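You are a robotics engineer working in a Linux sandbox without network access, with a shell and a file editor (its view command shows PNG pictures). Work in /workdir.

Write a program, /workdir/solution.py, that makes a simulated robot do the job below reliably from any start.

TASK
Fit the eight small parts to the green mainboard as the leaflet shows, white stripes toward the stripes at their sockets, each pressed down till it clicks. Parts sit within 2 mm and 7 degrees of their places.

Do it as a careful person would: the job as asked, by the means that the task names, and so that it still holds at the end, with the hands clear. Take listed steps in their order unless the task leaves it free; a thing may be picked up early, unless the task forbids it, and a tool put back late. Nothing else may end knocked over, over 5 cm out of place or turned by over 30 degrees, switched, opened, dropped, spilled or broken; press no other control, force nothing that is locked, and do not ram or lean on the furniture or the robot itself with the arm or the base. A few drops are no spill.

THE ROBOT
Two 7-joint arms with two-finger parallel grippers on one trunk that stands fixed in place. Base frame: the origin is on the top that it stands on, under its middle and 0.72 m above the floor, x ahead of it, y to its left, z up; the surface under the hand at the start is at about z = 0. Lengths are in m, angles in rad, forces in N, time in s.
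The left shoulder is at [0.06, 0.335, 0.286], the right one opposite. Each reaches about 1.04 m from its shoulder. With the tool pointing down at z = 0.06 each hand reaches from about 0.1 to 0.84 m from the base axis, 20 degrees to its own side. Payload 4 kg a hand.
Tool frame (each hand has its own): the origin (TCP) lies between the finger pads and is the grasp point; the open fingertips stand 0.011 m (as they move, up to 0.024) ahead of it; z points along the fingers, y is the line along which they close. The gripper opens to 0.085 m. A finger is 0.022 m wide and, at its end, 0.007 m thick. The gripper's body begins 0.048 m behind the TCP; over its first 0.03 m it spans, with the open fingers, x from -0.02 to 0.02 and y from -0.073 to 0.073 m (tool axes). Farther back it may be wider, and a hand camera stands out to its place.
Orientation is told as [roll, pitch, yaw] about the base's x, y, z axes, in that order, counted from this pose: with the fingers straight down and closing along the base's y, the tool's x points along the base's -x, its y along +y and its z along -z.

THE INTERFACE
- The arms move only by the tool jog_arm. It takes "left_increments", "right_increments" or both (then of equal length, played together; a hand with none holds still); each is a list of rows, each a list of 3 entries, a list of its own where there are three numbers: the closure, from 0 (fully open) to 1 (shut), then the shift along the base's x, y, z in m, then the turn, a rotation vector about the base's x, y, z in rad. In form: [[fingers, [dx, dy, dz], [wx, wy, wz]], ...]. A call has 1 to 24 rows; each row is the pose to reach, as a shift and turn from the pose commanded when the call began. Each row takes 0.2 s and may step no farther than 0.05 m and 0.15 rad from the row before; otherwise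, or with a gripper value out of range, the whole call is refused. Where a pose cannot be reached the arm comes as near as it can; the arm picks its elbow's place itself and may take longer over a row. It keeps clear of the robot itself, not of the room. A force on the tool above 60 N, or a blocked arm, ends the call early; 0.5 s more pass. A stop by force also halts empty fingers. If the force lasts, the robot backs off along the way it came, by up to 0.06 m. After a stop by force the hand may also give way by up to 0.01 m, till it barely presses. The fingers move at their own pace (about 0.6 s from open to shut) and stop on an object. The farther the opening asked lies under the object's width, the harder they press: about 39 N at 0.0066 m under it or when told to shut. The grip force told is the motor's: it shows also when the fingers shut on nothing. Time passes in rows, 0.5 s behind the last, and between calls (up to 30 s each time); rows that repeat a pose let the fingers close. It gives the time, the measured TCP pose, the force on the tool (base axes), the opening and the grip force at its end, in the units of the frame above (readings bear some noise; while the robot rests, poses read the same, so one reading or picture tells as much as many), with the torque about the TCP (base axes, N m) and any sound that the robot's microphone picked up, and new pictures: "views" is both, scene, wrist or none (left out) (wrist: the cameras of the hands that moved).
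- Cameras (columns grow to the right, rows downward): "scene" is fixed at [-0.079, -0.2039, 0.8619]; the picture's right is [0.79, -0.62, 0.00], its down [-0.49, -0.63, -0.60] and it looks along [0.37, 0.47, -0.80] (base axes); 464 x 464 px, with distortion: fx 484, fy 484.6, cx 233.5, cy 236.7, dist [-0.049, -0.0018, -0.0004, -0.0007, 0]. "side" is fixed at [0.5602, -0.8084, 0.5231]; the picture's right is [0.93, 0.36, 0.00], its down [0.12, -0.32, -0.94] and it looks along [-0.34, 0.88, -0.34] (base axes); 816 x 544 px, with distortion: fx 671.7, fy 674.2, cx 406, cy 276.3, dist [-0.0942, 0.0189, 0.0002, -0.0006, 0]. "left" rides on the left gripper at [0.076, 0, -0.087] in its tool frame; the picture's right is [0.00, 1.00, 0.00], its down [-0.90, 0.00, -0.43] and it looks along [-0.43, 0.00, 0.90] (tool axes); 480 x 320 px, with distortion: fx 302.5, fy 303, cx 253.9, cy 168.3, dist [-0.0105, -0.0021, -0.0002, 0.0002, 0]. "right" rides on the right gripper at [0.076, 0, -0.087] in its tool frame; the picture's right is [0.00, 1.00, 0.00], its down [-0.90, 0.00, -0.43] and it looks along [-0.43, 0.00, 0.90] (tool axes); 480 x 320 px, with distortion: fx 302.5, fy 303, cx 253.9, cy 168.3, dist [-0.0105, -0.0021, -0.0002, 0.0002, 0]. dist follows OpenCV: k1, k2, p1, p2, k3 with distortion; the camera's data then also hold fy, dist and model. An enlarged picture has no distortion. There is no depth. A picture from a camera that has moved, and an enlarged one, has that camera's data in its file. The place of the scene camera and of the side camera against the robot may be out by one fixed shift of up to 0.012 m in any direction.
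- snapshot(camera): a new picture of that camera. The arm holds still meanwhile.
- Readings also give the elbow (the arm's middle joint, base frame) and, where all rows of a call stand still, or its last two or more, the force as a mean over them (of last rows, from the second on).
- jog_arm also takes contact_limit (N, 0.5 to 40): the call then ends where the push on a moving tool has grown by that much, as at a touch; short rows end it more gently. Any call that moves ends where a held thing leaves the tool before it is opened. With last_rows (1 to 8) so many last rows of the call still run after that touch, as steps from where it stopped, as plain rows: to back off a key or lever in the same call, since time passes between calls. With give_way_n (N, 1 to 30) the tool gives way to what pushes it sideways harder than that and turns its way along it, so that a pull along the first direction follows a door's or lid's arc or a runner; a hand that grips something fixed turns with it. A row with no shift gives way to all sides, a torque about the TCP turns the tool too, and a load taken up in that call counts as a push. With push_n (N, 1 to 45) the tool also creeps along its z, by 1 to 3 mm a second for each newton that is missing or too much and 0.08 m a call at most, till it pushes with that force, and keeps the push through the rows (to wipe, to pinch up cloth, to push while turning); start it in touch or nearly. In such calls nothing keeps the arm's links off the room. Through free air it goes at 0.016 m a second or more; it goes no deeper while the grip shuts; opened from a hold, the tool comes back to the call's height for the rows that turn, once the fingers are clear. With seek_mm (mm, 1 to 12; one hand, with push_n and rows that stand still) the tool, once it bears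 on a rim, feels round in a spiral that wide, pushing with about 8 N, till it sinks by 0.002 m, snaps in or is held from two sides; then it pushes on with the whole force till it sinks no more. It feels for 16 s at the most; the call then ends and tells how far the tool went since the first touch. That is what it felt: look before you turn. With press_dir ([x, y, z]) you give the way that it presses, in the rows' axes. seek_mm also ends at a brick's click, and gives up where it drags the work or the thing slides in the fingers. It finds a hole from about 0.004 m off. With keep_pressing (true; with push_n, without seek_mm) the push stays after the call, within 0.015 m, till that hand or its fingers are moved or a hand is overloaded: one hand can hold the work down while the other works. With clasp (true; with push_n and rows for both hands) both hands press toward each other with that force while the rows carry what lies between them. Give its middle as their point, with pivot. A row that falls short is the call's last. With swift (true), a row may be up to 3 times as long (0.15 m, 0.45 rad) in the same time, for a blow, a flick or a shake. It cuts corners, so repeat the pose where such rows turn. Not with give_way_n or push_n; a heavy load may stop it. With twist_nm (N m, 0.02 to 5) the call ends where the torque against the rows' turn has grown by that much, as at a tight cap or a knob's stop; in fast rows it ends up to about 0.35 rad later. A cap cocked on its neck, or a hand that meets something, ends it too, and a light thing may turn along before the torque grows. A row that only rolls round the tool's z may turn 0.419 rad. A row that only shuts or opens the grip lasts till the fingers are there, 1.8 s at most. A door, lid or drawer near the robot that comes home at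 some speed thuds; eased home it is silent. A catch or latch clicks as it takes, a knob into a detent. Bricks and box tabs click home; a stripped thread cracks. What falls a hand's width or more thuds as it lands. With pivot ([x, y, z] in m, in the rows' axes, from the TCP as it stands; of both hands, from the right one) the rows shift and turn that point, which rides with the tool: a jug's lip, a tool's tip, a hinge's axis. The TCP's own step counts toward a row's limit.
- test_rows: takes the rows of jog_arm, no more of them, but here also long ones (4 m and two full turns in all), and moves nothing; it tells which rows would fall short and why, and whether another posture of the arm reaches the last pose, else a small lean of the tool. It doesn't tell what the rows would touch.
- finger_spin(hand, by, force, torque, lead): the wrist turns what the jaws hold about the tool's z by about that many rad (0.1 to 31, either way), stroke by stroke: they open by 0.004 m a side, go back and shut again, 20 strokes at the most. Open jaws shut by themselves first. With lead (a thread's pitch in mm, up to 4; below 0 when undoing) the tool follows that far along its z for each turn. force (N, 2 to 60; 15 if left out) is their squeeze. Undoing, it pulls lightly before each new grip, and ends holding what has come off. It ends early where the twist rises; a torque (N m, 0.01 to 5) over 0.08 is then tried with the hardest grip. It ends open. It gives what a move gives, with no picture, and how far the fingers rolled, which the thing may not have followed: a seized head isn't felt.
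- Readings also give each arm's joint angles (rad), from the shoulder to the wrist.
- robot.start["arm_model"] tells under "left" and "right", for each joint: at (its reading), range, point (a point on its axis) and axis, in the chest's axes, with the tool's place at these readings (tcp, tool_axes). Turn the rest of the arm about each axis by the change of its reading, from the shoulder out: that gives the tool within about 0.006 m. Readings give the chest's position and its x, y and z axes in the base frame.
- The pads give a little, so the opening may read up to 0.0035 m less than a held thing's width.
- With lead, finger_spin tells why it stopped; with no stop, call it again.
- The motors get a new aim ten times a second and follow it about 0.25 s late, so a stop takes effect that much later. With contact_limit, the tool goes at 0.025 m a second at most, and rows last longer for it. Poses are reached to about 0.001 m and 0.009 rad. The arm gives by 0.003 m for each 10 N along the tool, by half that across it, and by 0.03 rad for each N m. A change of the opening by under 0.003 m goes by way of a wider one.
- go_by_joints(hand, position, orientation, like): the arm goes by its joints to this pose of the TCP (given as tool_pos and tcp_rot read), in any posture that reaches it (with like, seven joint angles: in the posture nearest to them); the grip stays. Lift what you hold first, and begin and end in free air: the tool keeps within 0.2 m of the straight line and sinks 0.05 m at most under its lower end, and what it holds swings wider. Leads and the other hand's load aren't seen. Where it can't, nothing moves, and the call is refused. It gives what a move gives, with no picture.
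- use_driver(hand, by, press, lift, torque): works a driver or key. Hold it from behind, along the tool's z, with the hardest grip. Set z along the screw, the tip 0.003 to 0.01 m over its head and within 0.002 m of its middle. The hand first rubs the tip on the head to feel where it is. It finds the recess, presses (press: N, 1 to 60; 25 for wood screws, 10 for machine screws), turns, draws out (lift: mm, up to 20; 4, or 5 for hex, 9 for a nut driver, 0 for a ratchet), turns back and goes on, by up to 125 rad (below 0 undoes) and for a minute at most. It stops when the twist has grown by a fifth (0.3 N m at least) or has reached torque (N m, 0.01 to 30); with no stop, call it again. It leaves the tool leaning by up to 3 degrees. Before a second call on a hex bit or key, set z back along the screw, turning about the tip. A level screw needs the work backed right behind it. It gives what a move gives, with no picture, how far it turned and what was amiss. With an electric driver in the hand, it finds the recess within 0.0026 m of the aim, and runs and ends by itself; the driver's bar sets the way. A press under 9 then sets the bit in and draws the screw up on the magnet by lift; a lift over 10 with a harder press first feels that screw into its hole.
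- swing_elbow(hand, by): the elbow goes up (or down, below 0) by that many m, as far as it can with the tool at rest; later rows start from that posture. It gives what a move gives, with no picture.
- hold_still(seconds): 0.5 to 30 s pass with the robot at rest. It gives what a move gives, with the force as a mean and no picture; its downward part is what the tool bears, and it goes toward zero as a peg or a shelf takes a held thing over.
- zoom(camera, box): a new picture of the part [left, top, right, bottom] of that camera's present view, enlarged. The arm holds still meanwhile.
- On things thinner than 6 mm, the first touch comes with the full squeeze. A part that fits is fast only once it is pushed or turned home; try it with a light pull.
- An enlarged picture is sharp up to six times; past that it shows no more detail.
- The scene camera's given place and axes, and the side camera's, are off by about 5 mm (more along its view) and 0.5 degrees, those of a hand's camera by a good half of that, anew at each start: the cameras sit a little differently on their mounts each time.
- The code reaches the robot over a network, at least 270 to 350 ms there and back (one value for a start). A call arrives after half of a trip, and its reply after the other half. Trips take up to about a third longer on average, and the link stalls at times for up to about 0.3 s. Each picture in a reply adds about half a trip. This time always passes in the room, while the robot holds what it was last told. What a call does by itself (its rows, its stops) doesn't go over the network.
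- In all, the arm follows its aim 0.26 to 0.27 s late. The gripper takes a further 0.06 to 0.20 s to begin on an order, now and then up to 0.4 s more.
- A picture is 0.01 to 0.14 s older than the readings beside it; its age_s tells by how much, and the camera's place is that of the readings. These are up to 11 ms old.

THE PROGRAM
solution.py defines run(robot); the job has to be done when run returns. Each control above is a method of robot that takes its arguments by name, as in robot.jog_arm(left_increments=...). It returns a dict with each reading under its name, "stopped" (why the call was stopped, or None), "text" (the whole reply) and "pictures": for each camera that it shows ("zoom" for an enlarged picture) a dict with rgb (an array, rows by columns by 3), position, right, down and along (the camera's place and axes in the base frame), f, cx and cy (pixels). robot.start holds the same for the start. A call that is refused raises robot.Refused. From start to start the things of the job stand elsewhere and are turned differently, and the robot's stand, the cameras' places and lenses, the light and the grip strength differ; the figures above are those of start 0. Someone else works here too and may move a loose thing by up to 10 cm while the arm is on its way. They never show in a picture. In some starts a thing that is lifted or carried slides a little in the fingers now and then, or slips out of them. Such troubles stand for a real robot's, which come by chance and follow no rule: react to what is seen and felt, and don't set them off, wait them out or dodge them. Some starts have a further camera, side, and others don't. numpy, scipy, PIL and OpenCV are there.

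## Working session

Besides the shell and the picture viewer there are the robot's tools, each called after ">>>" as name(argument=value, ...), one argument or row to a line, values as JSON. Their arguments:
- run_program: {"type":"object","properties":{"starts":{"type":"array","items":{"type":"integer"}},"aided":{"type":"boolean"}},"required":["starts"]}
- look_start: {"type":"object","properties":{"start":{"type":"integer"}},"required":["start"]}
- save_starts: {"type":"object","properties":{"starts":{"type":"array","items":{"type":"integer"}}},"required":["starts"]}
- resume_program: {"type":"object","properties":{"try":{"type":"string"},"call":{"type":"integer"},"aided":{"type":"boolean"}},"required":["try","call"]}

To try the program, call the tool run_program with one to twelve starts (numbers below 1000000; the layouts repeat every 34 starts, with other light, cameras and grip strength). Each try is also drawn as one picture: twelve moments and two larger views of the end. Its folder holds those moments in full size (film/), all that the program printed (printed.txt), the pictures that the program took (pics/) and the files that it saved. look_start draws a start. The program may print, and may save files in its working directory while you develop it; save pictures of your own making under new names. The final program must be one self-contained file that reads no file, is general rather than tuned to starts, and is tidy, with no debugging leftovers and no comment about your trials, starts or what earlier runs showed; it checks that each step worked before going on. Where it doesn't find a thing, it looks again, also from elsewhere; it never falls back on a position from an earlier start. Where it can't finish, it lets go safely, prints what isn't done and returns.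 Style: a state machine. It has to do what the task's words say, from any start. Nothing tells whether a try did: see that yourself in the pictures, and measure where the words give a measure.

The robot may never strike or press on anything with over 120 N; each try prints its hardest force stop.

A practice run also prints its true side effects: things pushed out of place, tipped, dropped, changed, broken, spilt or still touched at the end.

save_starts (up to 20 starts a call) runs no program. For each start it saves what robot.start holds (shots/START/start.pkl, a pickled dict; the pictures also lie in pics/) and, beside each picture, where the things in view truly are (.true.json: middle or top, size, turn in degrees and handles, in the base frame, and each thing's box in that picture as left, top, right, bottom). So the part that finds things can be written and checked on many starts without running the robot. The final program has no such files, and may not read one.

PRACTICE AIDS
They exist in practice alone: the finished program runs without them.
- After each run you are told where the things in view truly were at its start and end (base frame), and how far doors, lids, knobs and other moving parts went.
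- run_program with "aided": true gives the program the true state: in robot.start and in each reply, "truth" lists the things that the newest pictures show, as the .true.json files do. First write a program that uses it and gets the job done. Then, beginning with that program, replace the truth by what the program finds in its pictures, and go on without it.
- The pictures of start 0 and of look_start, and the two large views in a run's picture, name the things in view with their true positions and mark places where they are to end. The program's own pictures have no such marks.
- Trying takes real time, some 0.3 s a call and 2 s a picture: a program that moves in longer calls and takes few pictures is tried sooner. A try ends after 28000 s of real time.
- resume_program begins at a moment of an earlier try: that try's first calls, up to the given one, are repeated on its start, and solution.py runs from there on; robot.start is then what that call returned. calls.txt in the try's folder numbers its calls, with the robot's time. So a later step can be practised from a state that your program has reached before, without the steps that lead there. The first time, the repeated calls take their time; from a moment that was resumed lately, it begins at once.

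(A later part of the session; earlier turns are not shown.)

```bash
cd /workdir; cat src/a_head.py src/b_shape.py src/c_models.py src/d_view.py
```

```text
"""Fits the eight small parts to the mainboard in the leaflet's order.

Vision: the board and the parts are box models whose colours and edges are matched to the
hand cameras' pictures; each hand camera is calibrated on the board. Motion: grasps, postures
and paths are chosen with an arm model and a clearance model. The job is the state machine Job.
Poses are 4 x 4 matrices in the base frame; the box models are written in mm.
"""
import dataclasses
import enum
import functools
import itertools
import math

import cv2
import numpy as np
from scipy.optimize import least_squares
from scipy.sparse.csgraph import dijkstra
from scipy.spatial import ConvexHull
from scipy.spatial.transform import Rotation

MM = 0.001
X, Y, Z = np.eye(3)
HANDS = ("left", "right")


def other_hand(hand):
    return {"left": "right", "right": "left"}.get(hand)


def turn(vector):
    return cv2.Rodrigues(np.asarray(vector, float))[0]


def turn_vector(matrix):
    return Rotation.from_matrix(matrix[:3, :3]).as_rotvec()


def pose(position=(0, 0, 0), rotation=None):
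    out = np.eye(4)
    out[:3, 3] = position
    if rotation is not None:
        out[:3, :3] = rotation
    return out


def inverse(frame):
    return pose(-frame[:3, :3].T @ frame[:3, 3], frame[:3, :3].T)


def apply(frame, points):
    return np.asarray(points) @ frame[:3, :3].T + frame[:3, 3]


def shifted(frame, shift):
    return pose(frame[:3, 3] + shift, frame[:3, :3])


def level(frame):
    """The frame laid flat on the table."""
    return pose(frame[:3, 3] * (1, 1, 0), turn(math.atan2(frame[1, 0], frame[0, 0]) * Z))


def nudged(frame, step, pivot):
    """The frame shifted by step[:3] and turned by step[3:] about the pivot."""
    rotation = turn(step[3:])
    return pose(pivot + step[:3] + rotation @ (frame[:3, 3] - pivot), rotation @ frame[:3, :3])


def apart(first, second):
    """Distance and angle between two poses."""
    cosine = (np.trace(first[:3, :3].T @ second[:3, :3]) - 1) / 2
    return np.linalg.norm(first[:3, 3] - second[:3, 3]), math.acos(np.clip(cosine, -1, 1))


def alike(first, second, distance, angle):
    """Whether two poses differ by less than a distance and an angle."""
    return bool(np.all(np.less(apart(first, second), (distance, angle))))


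def unit(vectors):
    return vectors / np.maximum(np.linalg.norm(vectors, axis=-1, keepdims=True), 1e-12)


# ---------------------------------------------------------------- box models

COLOURS = {
    "table": (165, 150, 122), "white": (215, 213, 210), "black": (32, 32, 32),
    "blue": (38, 80, 150), "navy": (40, 52, 115), "red": (150, 32, 28),
    "orange": (205, 105, 38), "green": (60, 150, 68), "yellow": (205, 172, 35),
    "grey": (88, 90, 94), "brass": (125, 95, 35), "metal": (165, 165, 168),
    "pcb": (28, 90, 48), "ivory": (185, 180, 160), "print": (110, 150, 110), "hand": (40, 40, 40),
}
MATERIAL = {name: index for index, name in enumerate(COLOURS)}


def box(material, x, y, width, depth, foot, top, fillet=0.0):
    return (MATERIAL[material], x - width / 2, y - depth / 2, foot,
            x + width / 2, y + depth / 2, top, fillet)


def decal(material, x, y, width, depth, height):
    return box(material, x, y, width, depth, height - 0.02, height + 0.06)


class Shape:
    """Axis-parallel boxes with a material each, and sample points along their edges."""

    def __init__(self, boxes, pitch=1.2):
        table = np.array(boxes, float)
        self.material = table[:, 0].astype(int)
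        self.low, self.high, self.fillet = table[:, 1:4] * MM, table[:, 4:7] * MM, table[:, 7] * MM
        self.bounds = np.array([self.low.min(0), self.high.max(0)])
        self.centre = self.bounds.mean(0)
        self.size = self.bounds[1] - self.bounds[0]
        self.radius = np.linalg.norm(self.size) / 2
        self.corners = np.array([corner for low, high in zip(self.low, self.high)
                                 for corner in itertools.product(*zip(low, high))])
        rows = []
        for index, size in enumerate(self.high - self.low):
            ends = [(0.5,) if length < 0.15 * MM else (0, 1) for length in size]
            for axis in range(3):
                count = int(size[axis] / (pitch * MM) + 0.3)
                ends_here = ends[:axis] + [(np.arange(count) + 0.5) / max(count, 1)] + ends[axis + 1:]
                rows += [(index, axis) + share for share in itertools.product(*ends_here)]
        rows = np.reshape(rows, (-1, 5))
        self.owner, self.share = rows[:, 0].astype(int), rows[:, 2:]
        self.tangent = np.eye(3)[rows[:, 1].astype(int)]
        self.outward = (2 * self.share - 1) * (1 - self.tangent)
        self.points = self.low[self.owner] + self.share * (self.high - self.low)[self.owner]

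    def cast(self, origin, rays):
        """Range, box and face axis of what each ray meets first; the range is inf at a miss."""
        with np.errstate(divide="ignore", invalid="ignore"):
            slope = (1 / rays).astype(np.float32)
            low, high = (self.low - origin).astype(np.float32), (self.high - origin).astype(np.float32)
            entries, leave = [], np.inf
            for axis in range(3):
                first, second = slope[:, axis, None] * low[:, axis], slope[:, axis, None] * high[:, axis]
                entries.append(np.minimum(first, second))
                leave = np.minimum(leave, np.maximum(first, second))
            enter = np.maximum(np.maximum(entries[0], entries[1]), entries[2])
            enter = np.where((enter <= leave) & (enter > 0), enter, np.inf)
        rows, hit = np.arange(len(rays)), enter.argmin(1)
        return enter[rows, hit], hit, np.argmax([entry[rows, hit] for entry in entries], axis=0)


def cast_scene(bodies, origin, rays):
    """Range, material, face axis and body of the first hit among (shape, pose) bodies."""
    count = len(rays)
    reach, material = np.full(count, np.inf), np.zeros(count, int)
    face, body = np.zeros(count, int), np.full(count, -1)
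    for index, (shape, frame) in enumerate(bodies):
        start, local = apply(inverse(frame), origin), rays @ frame[:3, :3]
        middle = shape.centre - start
        near = np.flatnonzero(middle @ middle - (local @ middle) ** 2 < shape.radius ** 2)
        if len(near):
            distance, hit, axis = shape.cast(start, local[near])
            first = distance < reach[near]
            near = near[first]
            reach[near], material[near] = distance[first], shape.material[hit[first]]
            face[near], body[near] = axis[first], index
    return reach, material, face, body


# ---------------------------------------------------------------- the things of the job


class Kind:
    """A type of part. Its origin is under its pins, z is up and the stripe lies toward -y."""

    def __init__(self, name, colour, plug, boxes, symmetric=False):
        self.name, self.colour, self.plug, self.symmetric = name, colour, plug * MM, symmetric
        self.plain = colour in ("grey", "black")    # a colour that many other things have too
        self.shape = Shape(boxes)
        self.rough = Shape([row for row in boxes if max(row[4] - row[1], row[5] - row[2]) > 1], 2.0)
        volume = np.prod(self.shape.high - self.shape.low, axis=1)
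        self.middle = volume @ (self.shape.high + self.shape.low) / (2 * volume.sum())
        self.rests = self.stable_rests()

    def stable_rests(self):
        """The poses in which it can rest on the table over the origin, the usual one first."""
        planes = ConvexHull(self.shape.corners).equations
        heights = -(planes[:, :3] @ self.middle + planes[:, 3])
        downs = []
        for plane, height in zip(planes, heights):
            foot = self.middle + height * plane[:3]
            fresh = all(plane[:3] @ other < 0.98 for other in downs)
            if fresh and np.max(planes[:, :3] @ foot + planes[:, 3]) < 1e-6:
                downs.append(plane[:3])
        downs.sort(key=lambda down: down @ (Y if self.symmetric else Z))
        rests = []
        for down in downs:
            rotation = Rotation.align_vectors([-Z], [down])[0].as_matrix()
            position = -rotation @ self.shape.centre
            position[2] = -(self.shape.corners @ rotation[2]).min()
            rests.append(pose(position, rotation))
        return rests


def module(pcb, sink, width, depth, row, pins, fins, sink_y, sink_width, sink_depth, top):
    boxes = [box(pcb, 0, 0, width, depth, 8.5, 10.1),
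             decal("white", 0, 1.8 - depth / 2, width - 1.9, 2.65, 10.1),
             box(sink, 0, sink_y, sink_width, sink_depth, 10.1, 12.1)]
    boxes += [box(sink, x, sink_y, 1.0, sink_depth, 12.1, top)
              for x in np.linspace(-0.5, 0.5, fins) * (sink_width - 1)]
    for x in (-row, row):
        boxes.append(box("black", x, 0, 2.54, 2.54 * pins, 6, 8.5))
        boxes += [box("brass", x, y, 0.7, 0.7, 0, 6) for y in (np.arange(pins) - (pins - 1) / 2) * 2.54]
    return boxes


def connector(colour, width, poles):
    boxes = [box(colour, 0, 0, width, 13, 7, 21, 0.5), box(colour, 0, 0.3, width - 2.5, 8.4, 0, 7),
             decal("white", 0, -4.5, width - 2.3, 2.65, 21)]
    return boxes + [box("black", x, -6.5, 3, 0.1, 11, 14.8)
                    for x in (np.arange(poles) - (poles - 1) / 2) * width / poles]


DRIVER = Kind("driver module", "blue", 6, module("navy", "blue", 15.3, 22, 6.35, 8, 5, 1.6, 14, 14, 23.1))
PROCESSOR = Kind("processor module", "red", 6, module("red", "red", 21, 42, 8.9, 15, 7, -1, 18.9, 18.4, 20.1)
                 + [box("metal", 0, 17.9, 8.2, 5.7, 10.1, 13.2, 0.9)])
RELAY = Kind("relay", "grey", 8, [
    box("grey", 0, 0, 24, 26, 8, 33, 1.2), decal("white", 0, -10, 19.2, 2.65, 33),
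    box("brass", -7.5, 6, 0.8, 6.3, 0, 8), box("brass", -7.5, -7, 0.8, 6.3, 0, 8),
    box("brass", 7.5, -7, 0.8, 6.3, 0, 8), box("brass", 5, 8, 6.3, 0.8, 0, 8)])
FUSE = Kind("flat fuse", "yellow", 6.5, [
    box("yellow", 0, 0, 19, 5, 16.5, 19, 0.5), box("yellow", 0, 0, 18.35, 4, 6.5, 16.5, 0.5),
    box("metal", -4.7, 0, 4.9, 0.7, 0, 6.5), box("metal", 4.7, 0, 4.9, 0.7, 0, 6.5)], symmetric=True)
MOTOR = Kind("motor connector", "green", 7, connector("green", 20.3, 4))
POWER = Kind("power connector", "orange", 7, connector("orange", 15.2, 2))
HOLDER = Kind("fuse holder", "black", 0, [box("black", 0, 0, 34, 28, 0, 13, 1.0)])
KINDS = (DRIVER, PROCESSOR, RELAY, FUSE, MOTOR, POWER)

# The sockets in the leaflet's order: part, colour, x, y, width, depth, top (board frame, mm).
SOCKETS = (
    (DRIVER, "ivory", -56, 26, 18.8, 23.9, 25.5), (DRIVER, "ivory", -18, 26, 18.8, 23.9, 25.5),
    (DRIVER, "ivory", 20, 26, 18.8, 23.9, 25.5), (PROCESSOR, "ivory", -54, -23, 23.7, 43, 25.5),
    (RELAY, "ivory", 60, 25, 26.9, 29, 27.5), (FUSE, "ivory", -17, -28, 22.8, 8.9, 26.5),
    (MOTOR, "green", 22, -30, 23.9, 13.9, 26.5), (POWER, "orange", 60, -30, 18.9, 13.9, 26.5))
PCB_TOP = 18.0


def board_boxes():
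    boxes = [box("pcb", 0, 0, 169.9, 109.9, PCB_TOP - 1.6, PCB_TOP)]
    for kind, colour, x, y, width, depth, top in SOCKETS:
        boxes.append(box(colour, x, y, width, depth, PCB_TOP, top))
        if not kind.symmetric:
            boxes.append(decal("white", x, y - depth / 2 - 2.52, width - 1.65, 2.7, PCB_TOP))
    chips = ((-20, -8, 9, 7), (6, -10, 5, 4), (30, -9, 10, 6), (52, -10, 4, 6), (70, -10, 6, 4))
    return boxes + [box("black", *chip, PCB_TOP, PCB_TOP + 1.2) for chip in chips]


BOARD, ROUGH_BOARD = Shape(board_boxes(), 1.5), Shape(board_boxes(), 5.0)
BASE_PLATE = Shape([box("metal", 0, 0, 204, 128, 0, 6)], 100)

# The leaflet's sheet with its larger pictures, and how the sheet leans on its foot edge.
LEAFLET = Shape([box("white", 0, 148.5, 420, 297, -1, 0), decal("pcb", 150, 65, 88, 56, 0),
                 decal("pcb", 48, 66, 66, 34, 0), decal("pcb", -153, 201, 66, 36, 0),
                 decal("print", -108, 56, 188, 92, 0), decal("print", 90, 172, 150, 62, 0)], 8.0)
LEAN = pose(rotation=turn(math.radians(63) * X))


# ---------------------------------------------------------------- pictures and edge fitting

TONE_AXES = np.array([[1, -1, 0], [0.5, 0.5, -1], [1 / 3, 1 / 3, 1 / 3]], np.float32)


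def tone(rgb):
    """Red-green, yellow-blue and brightness on a log scale, where light and cast only add."""
    return np.log(np.asarray(rgb, np.float32) + 6) @ TONE_AXES.T


TONES = tone(list(COLOURS.values()))


def sample(image, pixels):
    """Bilinear values of an image at pixels (rows, columns, 2)."""
    return cv2.remap(image, pixels.astype(np.float32), None, cv2.INTER_LINEAR,
                     borderMode=cv2.BORDER_REPLICATE)


class View:
    """A picture with its camera; `cover` lists the bodies of the hand that hide part of it."""

    def __init__(self, picture, frame=None, cover=()):
        self.rgb = cv2.GaussianBlur(np.asarray(picture["rgb"], np.float32), (0, 0), 0.6)
        self.focal = np.array([picture["f"], picture.get("fy", picture["f"])])
        self.middle = np.array([picture["cx"], picture["cy"]])
        self.distortion = np.array(picture.get("dist", np.zeros(5)), float)
        self.size = np.array(self.rgb.shape[1::-1])
        self.frame = told_camera(picture) if frame is None else frame
        self.cover = list(cover)

    @property
    def eye(self):
        return self.frame[:3, 3]

    def project(self, points):
        local = (points - self.eye) @ self.frame[:3, :3]
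        flat = np.clip(local[..., :2] / np.maximum(local[..., 2:], 1e-3), -1.5, 1.5)
        x, y = flat[..., 0], flat[..., 1]
        k1, k2, p1, p2, k3 = self.distortion
        square = x * x + y * y
        scale = 1 + square * (k1 + square * (k2 + square * k3))
        bent = np.stack([x * scale + 2 * p1 * x * y + p2 * (square + 2 * x * x),
                         y * scale + 2 * p2 * x * y + p1 * (square + 2 * y * y)], -1)
        return bent * self.focal + self.middle - 0.5

    def rays(self, pixels):
        flat = (np.reshape(pixels, (-1, 1, 2)) + 0.5 - self.middle) / self.focal
        flat = cv2.undistortPoints(flat.astype(float), np.eye(3), self.distortion)[:, 0]
        return unit(np.column_stack([flat, np.ones(len(flat))])) @ self.frame[:3, :3].T

    def on_plane(self, pixels, height):
        rays = self.rays(pixels)
        return self.eye + rays * (height - self.eye[2]) / np.minimum(rays[:, 2:], -1e-3)

    def holds(self, pixels, margin=2):
        return np.all((pixels >= margin) & (pixels <= self.size - 1 - margin), axis=-1)

    def offset(self, first, second):
        """How far the second point lies beside the line of sight through the first."""
        return np.linalg.norm(np.cross(unit(first - self.eye), second - self.eye))

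    def pixel_size(self, point):
        return max((point - self.eye) @ self.frame[:3, 2], 0.02) / self.focal[0]


def told_camera(picture):
    axes = np.array([picture["right"], picture["down"], picture["along"]], float).T
    return pose(picture["position"], Rotation.from_matrix(axes).as_matrix())


class Outline:
    """The edge points of a shape that one view shows, with the contrast expected across each."""

    def __init__(self, view, shape, frame, others=()):
        self.view = view
        points = apply(frame, shape.points)
        index = np.flatnonzero(view.holds(view.project(points), 4))
        bodies = [(shape, frame)] + list(others) + view.cover
        distance = np.linalg.norm(points[index] - view.eye, axis=1)
        sight = (points[index] - view.eye) / distance[:, None]
        index = index[cast_scene(bodies, view.eye, sight)[0] > distance - 0.4 * MM]
        points, sight = points[index], unit(points[index] - view.eye)
        across = np.cross(shape.tangent[index] @ frame[:3, :3].T, sight)
        lengthwise = np.linalg.norm(across, axis=1)
        across = unit(across)
        gap = max(0.2 * MM, 0.9 * view.pixel_size(apply(frame, shape.centre)))
        sides = [cast_scene(bodies, view.eye, unit(points + side * gap * across - view.eye))
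                 for side in (1, -1)]
        (range_a, material_a, face_a, body_a), (range_b, material_b, face_b, body_b) = sides
        leap = np.abs(np.minimum(range_a, 9) - np.minimum(range_b, 9)) > 6 * gap + 1.5 * MM
        keep = (material_a != material_b) | (face_a != face_b) | leap
        keep &= ((body_a == 0) | (body_b == 0)) & (lengthwise > 0.3)
        contrast = (TONES[material_a] - TONES[material_b]) * (1, 1, 0.7)
        strength = np.linalg.norm(contrast, axis=1)
        shiny = (material_a == MATERIAL["metal"]) | (material_b == MATERIAL["metal"])
        certain = (strength > 0.3) & ~shiny
        outward, fillet = shape.outward[index], shape.fillet[shape.owner[index]]
        local_across = across @ frame[:3, :3]
        facing = outward * (sight @ frame[:3, :3])
        rim = (facing.max(1) > 0) & (facing.min(1) < 0)
        side = np.sign(np.sum(outward * local_across, axis=1))[:, None]
        bulge = np.where(rim[:, None], side * local_across, unit(outward))
        self.index = index[keep]
        self.offset = (fillet[:, None] * (bulge - outward))[keep]
        self.points = shape.points[self.index] + self.offset
        self.across = local_across[keep]
        self.contrast = (unit(contrast) * certain[:, None])[keep]
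        self.weight = (lengthwise * np.where(certain, 1.0, np.where(rim, 0.4, 0.15)))[keep]

    def measure(self, frame, reach):
        """Finds each edge within reach: the plane through the eye that holds it, and a weight."""
        view = self.view
        points, across = apply(frame, self.points), self.across @ frame[:3, :3].T
        if not len(points):
            return points, np.zeros(0)
        sight = unit(points - view.eye)
        pixel = view.pixel_size(points.mean(0))
        step = max(0.5 * pixel, reach / 14)
        count = max(int(reach / step), 3) + 3
        offsets = np.arange(-count, count + 1) * step
        centre = view.project(points)
        normal = (view.project(points + MM * across) - centre) / MM
        along = (view.project(points + MM * np.cross(sight, across)) - centre) / MM
        line = centre[:, None] + offsets[:, None] * normal[:, None]
        profile = sum(sample(view.rgb, line + slide * MM * along[:, None]) for slide in (-0.35, 0, 0.35)) / 3
        ahead, behind = profile[:, 4:], profile[:, :-4]
        slope = np.linalg.norm(profile[:, 3:-1] - profile[:, 1:-3] + 0.5 * (ahead - behind), axis=2)
        change = (tone(ahead) - tone(behind)) * (1, 1, 0.7)
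        agreement = np.einsum("nkc,nc->nk", unit(change), self.contrast)
        agreement = np.where(self.contrast.any(1)[:, None], np.clip(0.3 + 1.5 * agreement, 0, 1), 1)
        relative = slope / (np.linalg.norm(ahead + behind, axis=2) / 2 + 40)
        quality = relative ** 2 / (relative ** 2 + 0.13 ** 2) * agreement
        peak = (slope[:, 1:-1] >= slope[:, 2:]) & (slope[:, 1:-1] > slope[:, :-2])
        nearness = np.exp(-0.5 * (offsets[3:-3] / max(0.6 * reach, 1.5 * pixel)) ** 2)
        merit = quality[:, 1:-1] * peak * nearness
        rows, best = np.arange(len(points)), merit.argmax(1) + 1
        before, top, after = (slope[rows, best + k] for k in (-1, 0, 1))
        found = offsets[best + 2] + step * np.clip(0.5 * (after - before) / (2 * top - before - after + 1e-6), -1, 1)
        weight = self.weight * quality[rows, best] * peak[rows, best - 1]
        weight *= np.where(self.contrast.any(1), 1, min(MM / reach, 1) ** 3)
        seen = unit(points + found[:, None] * across - view.eye)
        return unit(across - np.sum(across * seen, axis=1)[:, None] * seen), weight


def fit_edges(views, shape, frame, slack, reaches, others=()):
    """Refines a pose on the edges seen; returns it with the share of edges that agree.

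    The columns of `slack` (6 x 6) are the shifts and turns about the shape's centre that the
    pose may take, each as long as its standard deviation from the guess.
    """
    guess, pivot, state = frame, apply(frame, shape.centre), np.zeros(6)
    agreeing = total = 0.0
    for reach in reaches:
        outlines = [Outline(view, shape, frame, others) for view in views]
        for _ in range(2):
            measured = [outline.measure(frame, reach) for outline in outlines]
            for _ in range(3):
                centre = apply(frame, shape.centre)
                matrix, vector = np.eye(6), -state
                agreeing = total = 0.0
                for outline, (normal, weight) in zip(outlines, measured):
                    points = apply(frame, outline.points)
                    error = np.sum(normal * (points - outline.view.eye), axis=1)
                    pixel = outline.view.pixel_size(centre)
                    scale = max(0.3 * reach, 0.12 * MM, 0.4 * pixel)
                    trust = weight / (1 + (error / scale) ** 2) ** 2 / (2.5 * scale) ** 2
                    rows = np.hstack([normal, np.cross(points - centre, normal)]) @ slack
                    matrix += rows.T @ (rows * trust[:, None])
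                    vector -= rows.T @ (error * trust)
                    agreeing += np.sum(weight * np.exp(-0.5 * (error / max(0.25 * MM, 0.7 * pixel)) ** 2))
                    total += outline.weight.sum()
                state = state + np.linalg.solve(matrix, vector)
                frame = nudged(guess, slack @ state, pivot)
    return frame, agreeing / (total + 5)


def slack_of(shifts, turns, axes=np.eye(3)):
    """Slack with these standard deviations (m, rad) along and about the columns of `axes`."""
    slack = np.zeros((6, 6))
    slack[:3, :3], slack[3:, 3:] = axes * shifts, axes * turns
    return slack
```

```bash
cd /workdir; cat src/e_search.py src/f_find.py; cat dev/hook.py dev/exp_drop.py dev/t11.py
```

```text
# ---------------------------------------------------------------- coarse search


def edge_field(view, blur):
    """Gradients of the three tones, levelled so that faint and strong edges count alike."""
    tones = tone(cv2.GaussianBlur(view.rgb, (0, 0), blur)) * np.float32([1, 1, 0.7])
    field = np.concatenate([cv2.Sobel(tones, -1, 1, 0), cv2.Sobel(tones, -1, 0, 1)], -1) * blur / 8
    return field / np.sqrt(np.sum(field ** 2, axis=-1, keepdims=True) + 0.05 ** 2)


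def search(view, shape, guesses, span, grain, others=()):
    """Slides each guessed pose over its plane; returns (score, pose) pairs, the best first."""
    pixel = view.pixel_size(apply(guesses[0], shape.centre))
    field = edge_field(view, max(grain / pixel, 1.0))
    steps = np.arange(-span, span + 1e-9, max(0.8 * grain, pixel)) / pixel
    slides = np.stack(np.meshgrid(steps, steps), -1).reshape(-1, 2)
    results = []
    for guess in guesses:
        outline = Outline(view, shape, guess, others)
        points = apply(guess, outline.points)
        pixels = view.project(points)
        normal = unit(view.project(points + MM * outline.across @ guess[:3, :3].T) - pixels)
        pattern = np.hstack([outline.contrast * normal[:, :1], outline.contrast * normal[:, 1:]])
        weight = outline.weight * outline.contrast.any(1)
        spots = np.clip(np.rint(pixels[:, None] + slides).astype(int), 0, view.size - 1)
        scores = np.einsum("nkc,nc->k", field[spots[..., 1], spots[..., 0]], pattern * weight[:, None])
        centre = apply(guess, shape.centre)
        before, after = view.on_plane(view.project(centre) + [(0, 0), slides[scores.argmax()]], centre[2])
        results.append((scores.max() / (weight.sum() + 8), shifted(guess, after - before)))
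    return sorted(results, key=lambda result: -result[0])


# ---------------------------------------------------------------- finding things

FINE = np.array([2, 1, 0.6]) * MM
SEARCH_AREA = ((-0.45, 0.38), (-0.36, 0.34))    # about the board, in its frame


def top_down(view, frame, area, pitch):
    """A grid of points in a frame's plane, their tones in the view, and which are in the picture."""
    grid = np.meshgrid(*[np.arange(low, high, pitch) for low, high in area], [0.0])
    points = apply(frame, np.stack(grid, -1)[:, :, 0])
    pixels = view.project(points)
    inside = view.holds(pixels) & ((points - view.eye) @ view.frame[:3, 2] > 0.03)
    return points, tone(sample(view.rgb, pixels)), inside


def peaks(response, window, least):
    """Cells where the response is the highest within the window, the strongest first."""
    response, cells = response.copy(), []
    while response.max() > least and len(cells) < 25:
        row, column = np.unravel_index(response.argmax(), response.shape)
        cells.append((row, column))
        response[max(row - window, 0):row + window + 1, max(column - window, 0):column + window + 1] = 0
    return cells


def best_fit(fits):
    return max(fits, key=lambda fit: fit[1], default=(None, 0.0))


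def refit_board(view, guess, span, others=()):
    """The board's pose near a guess and how well it agrees."""
    slack, fits = slack_of([0.008, 0.008, 0.005], [0.012, 0.012, 0.04]), []
    for height in (0, -0.006, 0.006):
        turns = [guess @ pose(height * Z, turn(yaw * Z)) for yaw in (0, -0.04, 0.04)]
        start = search(view, ROUGH_BOARD, turns, span, 0.0015, others)[0][1]
        fits.append(fit_edges([view], BOARD, start, slack, np.array([3, 2, 1.5, 1]) * MM, others))
    return best_fit(fits)


def locate_board(view):
    """The board's pose, sought at the greenest patches of a view, and how well it agrees."""
    points, tones, inside = top_down(view, pose(PCB_TOP * MM * Z), ((-0.3, 1), (-1, 1)), 0.005)
    if not inside.any():
        return None, 0.0
    green = inside & (tones[..., 0] < np.median(tones[inside, 0]) - 0.4) & (tones[..., 2] > 2.8)
    slack, fits = slack_of([0.008, 0.008, 0.003], [0.006, 0.006, 0.06]), []
    for cell in peaks(cv2.GaussianBlur(green.astype(np.float32), (0, 0), 8), 20, 0.12)[:4]:
        turns = [pose(points[cell] * (1, 1, 0), turn(yaw * Z)) for yaw in np.radians(np.arange(0, 360, 6))]
        fits += [fit_edges([view], BOARD, guess, slack, np.array([5, 3, 2]) * MM)
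                 for _, guess in search(view, ROUGH_BOARD, turns, 0.04, 0.0025)[:3]]
        if best_fit(fits)[1] > 0.45:
            break
    return best_fit(fits)


def locate_leaflet(views, board):
    """The pose of the leaflet that leans behind the board and how well it agrees."""
    turns = [board @ pose((x, y, 0), turn(yaw * Z)) @ LEAN
             for x in np.arange(-0.15, 0.16, 0.06) for y in (0.14, 0.2, 0.26) for yaw in np.arange(-0.3, 0.31, 0.1)]
    sheet = apply(board @ pose(0.2 * Y) @ LEAN, LEAFLET.points)
    showing = [view for view in views if view.holds(view.project(sheet)).mean() > 0.2]
    guesses = [frame for view in showing[:3] for _, frame in search(view, LEAFLET, turns, 0.04, 0.006)[:4]]
    slack = slack_of([0.02, 0.02, 0.003], [0.01, 0.01, 0.06])
    return best_fit(fit_edges(views, LEAFLET, guess, slack, np.array([14, 8, 5]) * MM) for guess in guesses)


def likeness(difference, wanted):
    """How much a difference of tones from the ground is like the wanted one (0 to 1)."""
    weights = np.array([1, 1, 0.22])
    difference, wanted = difference * weights, wanted * weights
    square = np.sum(wanted ** 2, axis=-1)
    along = np.sum(difference * wanted, axis=-1) / (square + 1e-6)
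    cosine = np.sum(unit(difference) * unit(wanted), axis=-1)
    return np.clip(2.5 * along - 0.5, 0, 1) * np.clip(3.5 - along, 0, 1) * np.exp((cosine - 1) / 0.07) * (square > 0.05)


def spots(view, board, bodies, screens):
    """Where a view differs from the known bodies toward a kind's colour: (kind, place), clearest first.

    Nothing is sought behind the screens.
    """
    points, tones, inside = top_down(view, shifted(board, 0.012 * Z), SEARCH_AREA, 0.002)
    inside &= unit(view.eye - points)[..., 2] > 0.3
    _, material, _, body = cast_scene(bodies + screens + view.cover, view.eye, unit(points[inside] - view.eye))
    expected, hidden = np.zeros(inside.shape, int), ~inside
    expected[inside], hidden[inside] = material, body >= len(bodies)
    table = ~hidden & (expected == MATERIAL["table"]) & (np.abs(apply(inverse(board), points)[..., 1]) < 0.25)
    if table.sum() < 400:
        return []
    cast = np.median(tones[table], axis=0) - TONES[MATERIAL["table"]]
    found = []
    for kind in KINDS + (HOLDER,):
        like = likeness(tones - cast - TONES[expected], TONES[MATERIAL[kind.colour]] - TONES[expected])
        like = like * ~cv2.dilate(np.uint8(hidden | (expected == MATERIAL[kind.colour])), np.ones((3, 3))).astype(bool)
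        near, around = (cv2.GaussianBlur(like, (0, 0), size / 0.002) for size in (kind.shape.radius / 4, 0.025))
        response = near - 1.5 * around
        found += [(response[cell], kind, points[cell]) for cell in peaks(response, 10, 0.15)]
    return [(kind, place) for _, kind, place in sorted(found, key=lambda spot: -spot[0])]


def distinct(results, count):
    """The best poses of a search that differ clearly in their turn."""
    frames = []
    for _, frame in results:
        if len(frames) < count and all(apart(frame, other)[1] > 0.3 for other in frames):
            frames.append(frame)
    return frames


def turned(frame, kind, yaw):
    """A part's pose turned about the upright through its centre."""
    return nudged(frame, np.r_[0, 0, 0, yaw * Z], apply(frame, kind.shape.centre))


def has_colour(view, kind, frame):
    """Whether the picture shows the kind's hue where the part would be."""
    wanted = TONES[MATERIAL[kind.colour], :2]
    main = kind.shape.material == MATERIAL[kind.colour]
    shares = np.random.default_rng(0).random((100, main.sum(), 3))
    points = apply(frame, kind.shape.low[main] + shares * (kind.shape.high - kind.shape.low)[main])
    hues = tone(sample(view.rgb, view.project(points))).reshape(-1, 3)[:, :2]
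    if kind.plain:
        usual = np.median(hues, axis=0)
        return np.linalg.norm(usual) < 0.4 and np.mean(np.linalg.norm(hues - usual, axis=1) < 0.17) > 0.55
    return np.mean((unit(hues) @ unit(wanted) > 0.85) & (hues @ wanted > 0.3 * wanted @ wanted)) > 0.3


def lacks_stripe(view, kind, frame, others):
    """Whether the place of the white stripe is in plain sight and yet does not look white."""
    if MATERIAL["white"] not in kind.shape.material or unit(view.eye - frame[:3, 3]) @ frame[:3, 2] < 0.5:
        return False
    index = list(kind.shape.material).index(MATERIAL["white"])
    low, high = kind.shape.low[index], kind.shape.high[index]
    line = apply(frame, low + (np.outer(np.linspace(0.05, 0.95, 40), X) + (0, 0.5, 1)) * (high - low))
    bodies = [(kind.shape, frame)] + list(others) + view.cover
    seen = view.holds(view.project(line))
    for slide in np.array([X + Y, X - Y, Y - X, -X - Y]) @ frame[:3, :3].T * 0.6 * MM:
        seen &= cast_scene(bodies, view.eye, unit(line + slide - view.eye))[1] == MATERIAL["white"]
    if seen.sum() < 6:
        return False
    stripe, body = tone(sample(view.rgb, view.project(np.array([line, line + 2.1 * MM * frame[:3, 1]])[:, seen])))
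    white = (np.abs(stripe[:, 0]) < 0.35) & (stripe[:, 1] > -0.35)
    if kind.colour == "grey":
        white &= stripe[:, 2] > body[:, 2] + 0.15
    pixels = np.random.default_rng(0).random((1, 200, 2)) * (view.size - 1)
    bare = cast_scene(bodies, view.eye, view.rays(pixels))[3] < 0
    if bare.sum() > 50 and frame[2, 2] > 0.7:
        table = np.median(tone(sample(view.rgb, pixels))[0, bare], axis=0)
        white &= (stripe[:, 1] < table[1] - 0.09) | (stripe[:, 2] > table[2] + 0.2)
    return white.mean() < 0.5


def fit_part(view, kind, guess, slack, reaches, others):
    """Like fit_edges for a part; a pose that lacks its stripe counts half."""
    frame, agreement = fit_edges([view], kind.shape, guess, slack, reaches, others)
    return frame, agreement * (0.5 if lacks_stripe(view, kind, frame, others) else 1)


def seems_reversed(view, kind, frame, others):
    """Whether the picture agrees clearly better with the part turned end for end."""
    slack = slack_of([0.001, 0.002, 0.001], [0.02] * 3, frame[:3, :3])
    own, turned_round = [max(fit_edges([view], kind.shape, frame @ pose(slide * Y, rotation), slack, FINE, others)[1]
                             for slide in (0, -0.003, 0.003)) for rotation in (None, HALF_TURN)]
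    return turned_round > 1.13 * own


def locate_part(view, kind, place, grounds, others, toppled):
    """The pose of a part seen near a place and how well it agrees.

    The part rests at one of the heights `grounds`; it is in its usual rest unless it may have toppled.
    """
    fits, raised = [], bool(max(grounds) > 0)
    slack = slack_of([0.003, 0.003, 0.006], [0.25, 0.25, 0.15]) if raised else \
        slack_of([0.003, 0.003, 0.0002], [0.002, 0.002, 0.15])
    for rests, favour in ((kind.rests[:1], 1.0), (kind.rests[1:], 0.88))[:1 + toppled]:
        guesses = []
        for rest, ground in itertools.product(rests, grounds):
            foot = view.on_plane(view.project(place), ground + apply(rest, kind.shape.centre)[2])[0] * (1, 1, 0)
            guesses += [pose(foot + ground * Z, turn(yaw * Z)) @ rest for yaw in np.radians(np.arange(0, 360, 12))]
        frames = distinct(search(view, kind.rough, guesses, 0.014, 0.001), 3 + len(rests))
        frames.append(turned(frames[0], kind, math.pi))
        for frame in frames:
            if has_colour(view, kind, frame):
                turns = [turned(frame, kind, yaw) for yaw in (0, -0.07, 0.07)]
                frame = search(view, kind.rough, turns, 0.004, 0.0005)[0][1]
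                frame, agreement = fit_part(view, kind, frame, slack, np.r_[[3 * MM] * raised, FINE], others)
                fits.append((frame, favour * agreement))
        if not fits or best_fit(fits)[1] > 0.42:
            break
    if fits and raised:
        frame = best_fit(fits)[0]
        centre = apply(frame, kind.shape.centre)
        for axis in about(2, np.radians(np.arange(0, 360, 45))) @ X:
            leaning = nudged(frame, np.r_[0.003 * unit(view.eye - centre), 0.3 * axis], centre)
            leaning, agreement = fit_part(view, kind, leaning, slack, np.r_[3 * MM, FINE], others)
            fits.append((leaning, 0.9 * agreement))
    return best_fit(fits)


def locate_held(view, kind, tool, held, others):
    """The pose of a part in the tool frame, sought near the last known one, and how well it agrees."""
    axes, guess = tool[:3, :3], tool @ held
    slack = slack_of([0.002, 0.001, 0.002], [0.02, 0.08, 0.02], axes)
    frame, agreement = fit_edges([view], kind.shape, guess, slack, FINE, others)
    if agreement < 0.5:
        pinch = apply(tool, 0.016 * Z)
        guesses = [nudged(guess, np.r_[axes @ (x, 0, z), angle * axes[:, 1]], pinch)
                   for x in np.array([-4, 0, 4]) * MM for z in np.array([-4, 0, 4, 8]) * MM for angle in (-0.3, 0, 0.3)]
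        rough = [fit_edges([view], kind.rough, start, slack, [3 * MM, 1.5 * MM], others) for start in guesses]
        moved = best_fit(fit_edges([view], kind.shape, start, slack, FINE, others)
                         for start, _ in sorted(rough, key=lambda fit: -fit[1])[:4])
        if moved[1] > 1.3 * agreement:
            frame, agreement = moved
    return inverse(tool) @ frame, agreement


def calibrate_mount(sightings, board):
    """The camera's pose on the hand, the board's pose and each sighting's misfit.

    A sighting is the tool's pose and the board's pose in the camera's frame.
    """
    def varied(frame, step):
        return frame @ pose(step[:3], turn(step[3:]))

    def misfit(steps):
        mount, frame = varied(NOMINAL_MOUNT, steps[:6]), varied(board, steps[6:])
        errors = [inverse(frame) @ tool @ mount @ seen for tool, seen in sightings]
        return np.concatenate([np.r_[error[:3, 3] / 0.0003, turn_vector(error) / 0.004] for error in errors]
                              + [steps[:3] / 0.004, steps[3:6] / 0.008, [frame[2, 3] / 0.0005], frame[2, :2] / 0.002])

    result = least_squares(misfit, np.zeros(12), loss="soft_l1", f_scale=2.0, x_scale=0.001)
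    misfits = np.abs(result.fun[:6 * len(sightings)]).reshape(-1, 6).max(1)
    return varied(NOMINAL_MOUNT, result.x[:6]), varied(board, result.x[6:]), misfits




# ======== development hooks (not part of the final program)
import pickle as _pickle, time as _time, traceback as _tb
np.set_printoptions(precision=4, suppress=True, linewidth=200)
_LOG = []
def _fmt(F):
    return f"{(F[:3,3]*1000).round(1)} yaw {math.degrees(math.atan2(F[1,0],F[0,0])):.1f} tilt {math.degrees(math.acos(np.clip(F[2,2],-1,1))):.1f}"
def _keep(tag, view, **kw):
    _LOG.append(dict(tag=tag, pic=view.pic, frame=view.frame, hand=view.hand, **kw)); return len(_LOG)-1
_vi = View.__init__
def _view_init(self, picture, frame=None, cover=()):
    _vi(self, picture, frame, cover); self.pic = picture; self.hand = [(s.low[0,1], f) for s, f in cover]
View.__init__ = _view_init
def _wrap(name, show):
    f = globals()[name]
    def w(*a, **k):
        t = _time.process_time(); r = f(*a, **k); print(f"    {name} [{_time.process_time()-t:.1f}s]", show(r, *a, **k)); return r
    globals()[name] = w
_wrap('locate_part', lambda r, v, kind, place, grounds, o, toppled: f"#{_keep('part', v, kind=kind.name, place=place, grounds=grounds, fit=r[0])} {kind.name} at {(place*1000).round()} {grounds} -> c {(apply(r[0], kind.shape.centre)*1000).round(1) if r[0] is not None else None} {_fmt(r[0])[-24:] if r[0] is not None else ''} a {r[1]:.2f}")
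_wrap('locate_held', lambda r, v, kind, tool, held, o: f"#{_keep('held', v, kind=kind.name, tool=tool, prior=held, fit=tool@r[0])} d {((apply(r[0],kind.shape.centre)-apply(held,kind.shape.centre))*1000).round(2)} rot {(turn_vector(r[0]@inverse(held))).round(3)} a {r[1]:.2f} | c {(apply(tool@r[0],kind.shape.centre)*1000).round(1)} {_fmt(tool@r[0])[-22:]} prior c {(apply(tool@held,kind.shape.centre)*1000).round(1)}")
_wrap('refit_board', lambda r, v, *a: f"#{_keep('board', v, fit=r[0])} {_fmt(r[0])} a {r[1]:.2f}")
_wrap('locate_board', lambda r, v: f"{_fmt(r[0]) if r[0] is not None else None} a {r[1]:.2f}")
_wrap('locate_leaflet', lambda r, vs, b: f"{(apply(r[0], LEAFLET.centre)*1000).round() if r[0] is not None else None} {_fmt(r[0]) if r[0] is not None else None} a {r[1]:.2f}")
_wrap('spots', lambda r, v, b, bodies, sc: f"#{_keep('spots', v, board=b, leaflet=sc[0][1])} {len(r)}")
_wrap('calibrate_mount', lambda r, s, b: f"mount {((inverse(NOMINAL_MOUNT)@r[0])[:3,3]*1000).round(1)} {(turn_vector(inverse(NOMINAL_MOUNT)@r[0])*1000).round(1)} board {_fmt(r[1])} scatter {r[2].round(1)}")
def _plan(m, *a):
    if m is None: return None
    ti = lambda F: round(math.degrees(math.acos(np.clip(-(F@m.grip.tool)[2,2],-1,1))))
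    return f"{m.part.kind.name} {m.hand} socket {m.socket} cost {m.cost:.1f} {m.grip.family} tilt {ti(m.part.frame)}/{ti(m.goal)} tip {(apply(m.grip.tool, tip_reach(m.grip.width)*Z)*1000).round(1)} goal {_fmt(m.goal)}"
_wrap('plan_transfer', _plan)
_cmd = Rig.command
def _command(self, control, hand, target, /, **k):
    try: s = _cmd(self, control, hand, target, **k)
    except Refusal as e:
        print('      REFUSED', hand, self.joints(hand).round(3).tolist(), np.round(k.get('like', 0), 3).tolist(), self.joints(other_hand(hand)).round(3).tolist(), e); raise
    r = self.reading; self.calls = getattr(self, 'calls', 0) + 1
    o = {a: b for a, b in k.items() if a in ('contact_limit', 'push_n', 'seek_mm')}
    err = (self.tool(hand)[:3,3]-target[:3,3])*1000
    if s or 'push_n' in k or r.get('heard') or np.linalg.norm(err) > 2.5 or _VERBOSE or ('like' in k and np.abs(self.joints(hand)-k['like']).max() > 0.15):
        print(f"      t{r['clock']} {'joints' if 'like' in k else 'jog'} {o} err {err.round(1)} rot {apart(self.tool(hand),target)[1]:.3f} F {r[hand+'_wrist_force']} w {r[hand+'_gripper_width']} {r.get('heard') or ''} {r.get(f'the {hand} tool went since the first touch') or ''} {(s or '')[:90]}", (self.joints(hand)-k['like']).round(2) if 'like' in k else '')
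    return s
Rig.command = _command
_VERBOSE = _TRUTH = False
def _state(name):
    f = getattr(Job, name)
    def w(self):
        print(f"{name.upper()} t{self.rig.reading['clock']} cpu{_time.process_time():.0f}"); return f(self)
    setattr(Job, name, w)
for _s in State:
    if _s is not State.DONE: _state(_s.name.lower())
_is = Job.is_seated
def _is_seated(self, socket):
    global fit_edges
    f = fit_edges
    def w(views, shape, frame, *a, **k):
        r = f(views, shape, frame, *a, **k); D = inverse(frame)@r[0]
        print(f"    seated? #{_keep('seated', views[0], kind=SOCKETS[socket][0].name, fit=r[0], seat=frame)} {(D[:3,3]*1000).round(1)} {turn_vector(D).round(3)} a {r[1]:.2f}"); return r
    fit_edges = w
    try: return _is(self, socket)
    finally: fit_edges = f
Job.is_seated = _is_seated
class _Spy:
    def __init__(self, robot): self._r = robot
    def __getattr__(self, n): return getattr(self._r, n)
    def zoom(self, **k):
        r = self._r.zoom(**k)
        T = [t for t in r.get('truth') or [] if any(w in t['name'] for w in ('module', 'relay', 'fuse', 'connector'))]
        p = r['pictures']['zoom']; ray = np.array(p['along'])+np.array(p['right'])*(240-p['cx'])/p['f']+np.array(p['down'])*(160-p['cy'])/p['f']
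        if k['camera'] in HANDS and _TRUTH:
            q = self._r.hold_still(seconds=0.5) if not T else r
            T = [t for t in q.get('truth') or [] if any(w in t['name'] for w in ('module', 'relay', 'fuse', 'connector'))]
            T.sort(key=lambda t: -unit(np.array(t['centre'])-p['position'])@ray)
            if T: print('      truth', [(t['name'][:9], t['centre'], t['yaw'], t['tilt']) for t in T[:1]])
        return r
def run(robot):
    job = Job(_Spy(robot))
    try: job.run()
    except Exception: print(_tb.format_exc())
    _pickle.dump(dict(log=_LOG, board=job.bench.board, mount=job.rig.mount, leaflet=job.bench.leaflet), open('log.pkl', 'wb'))
import builtins as _b
_full = None
def print(*a):
    global _full
    _full = _full or open('full.txt', 'w')
    s = ' '.join(map(str, a)); _full.write(s + '\n'); _full.flush()
    if s.startswith(('EXP', 'Traceback', 'All ', 'Not ', 'The ')) or s[:3].isupper() and ': ' in s[:13]: _b.print(s[:2000 if s[0] == 'T' else 110])


# ======== practice only: lets parts fall on the way
_carry = Job.carry
_dropped = set(); _rng = None
def _carry_drop(self):
    global _rng
    rig, hand, move = self.rig, self.hand, self.move
    _rng = _rng or np.random.default_rng(int(abs(self.bench.board[0, 3]) * 1e7) + _SALT)
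    key = len(self.bench.seated)
    if key in _dropped: return _carry(self)
    _dropped.add(key)
    if _rng.random() > _P[move.part.kind.name[:3]]: return _carry(self)
    share = 0 if _rng.random() < 0.3 else _rng.uniform(0.1, 1)
    follow = Rig.follow
    def part_way(r, h, path):
        nodes = [r.joints(h)] + list(path); x = share * (len(nodes) - 1); n = min(int(x), len(nodes) - 2)
        if share: follow(r, h, nodes[1:n + 1] + [nodes[n] + (x - n) * (nodes[n + 1] - nodes[n])])
        print(f"EXP drop {move.part.kind.name} share {share:.2f} at {(r.tool(h)[:3,3]*1000).round()} over board {self.bench.beside_board(r.tool(h)[:3,3]) < 0}")
        r.set_opening(h, move.grip.width + 0.01); r.set_opening(h, 0)
        raise Setback("induced drop")
    Rig.follow = part_way
    try: return _carry(self)
    finally: Rig.follow = follow
Job.carry = _carry_drop
from show import *
run=sys.argv[1]; L=log(run); B=Bench(); B.board=L['board']
for n in map(int,sys.argv[2:]):
    e=L['log'][n]; k=KN[e['kind']]; v=mkview(e); t=time.time()
    F,a=locate_part(v,k,e['place'],e['grounds'],B.bodies(),True)
    print(n,k.name,None if F is None else ((apply(F,k.shape.centre)*1000).round(1),F[2,:3].round(2),round(math.degrees(math.atan2(F[1,0],F[0,0])))),round(a,2),f'{time.time()-t:.0f}s',flush=True)
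```

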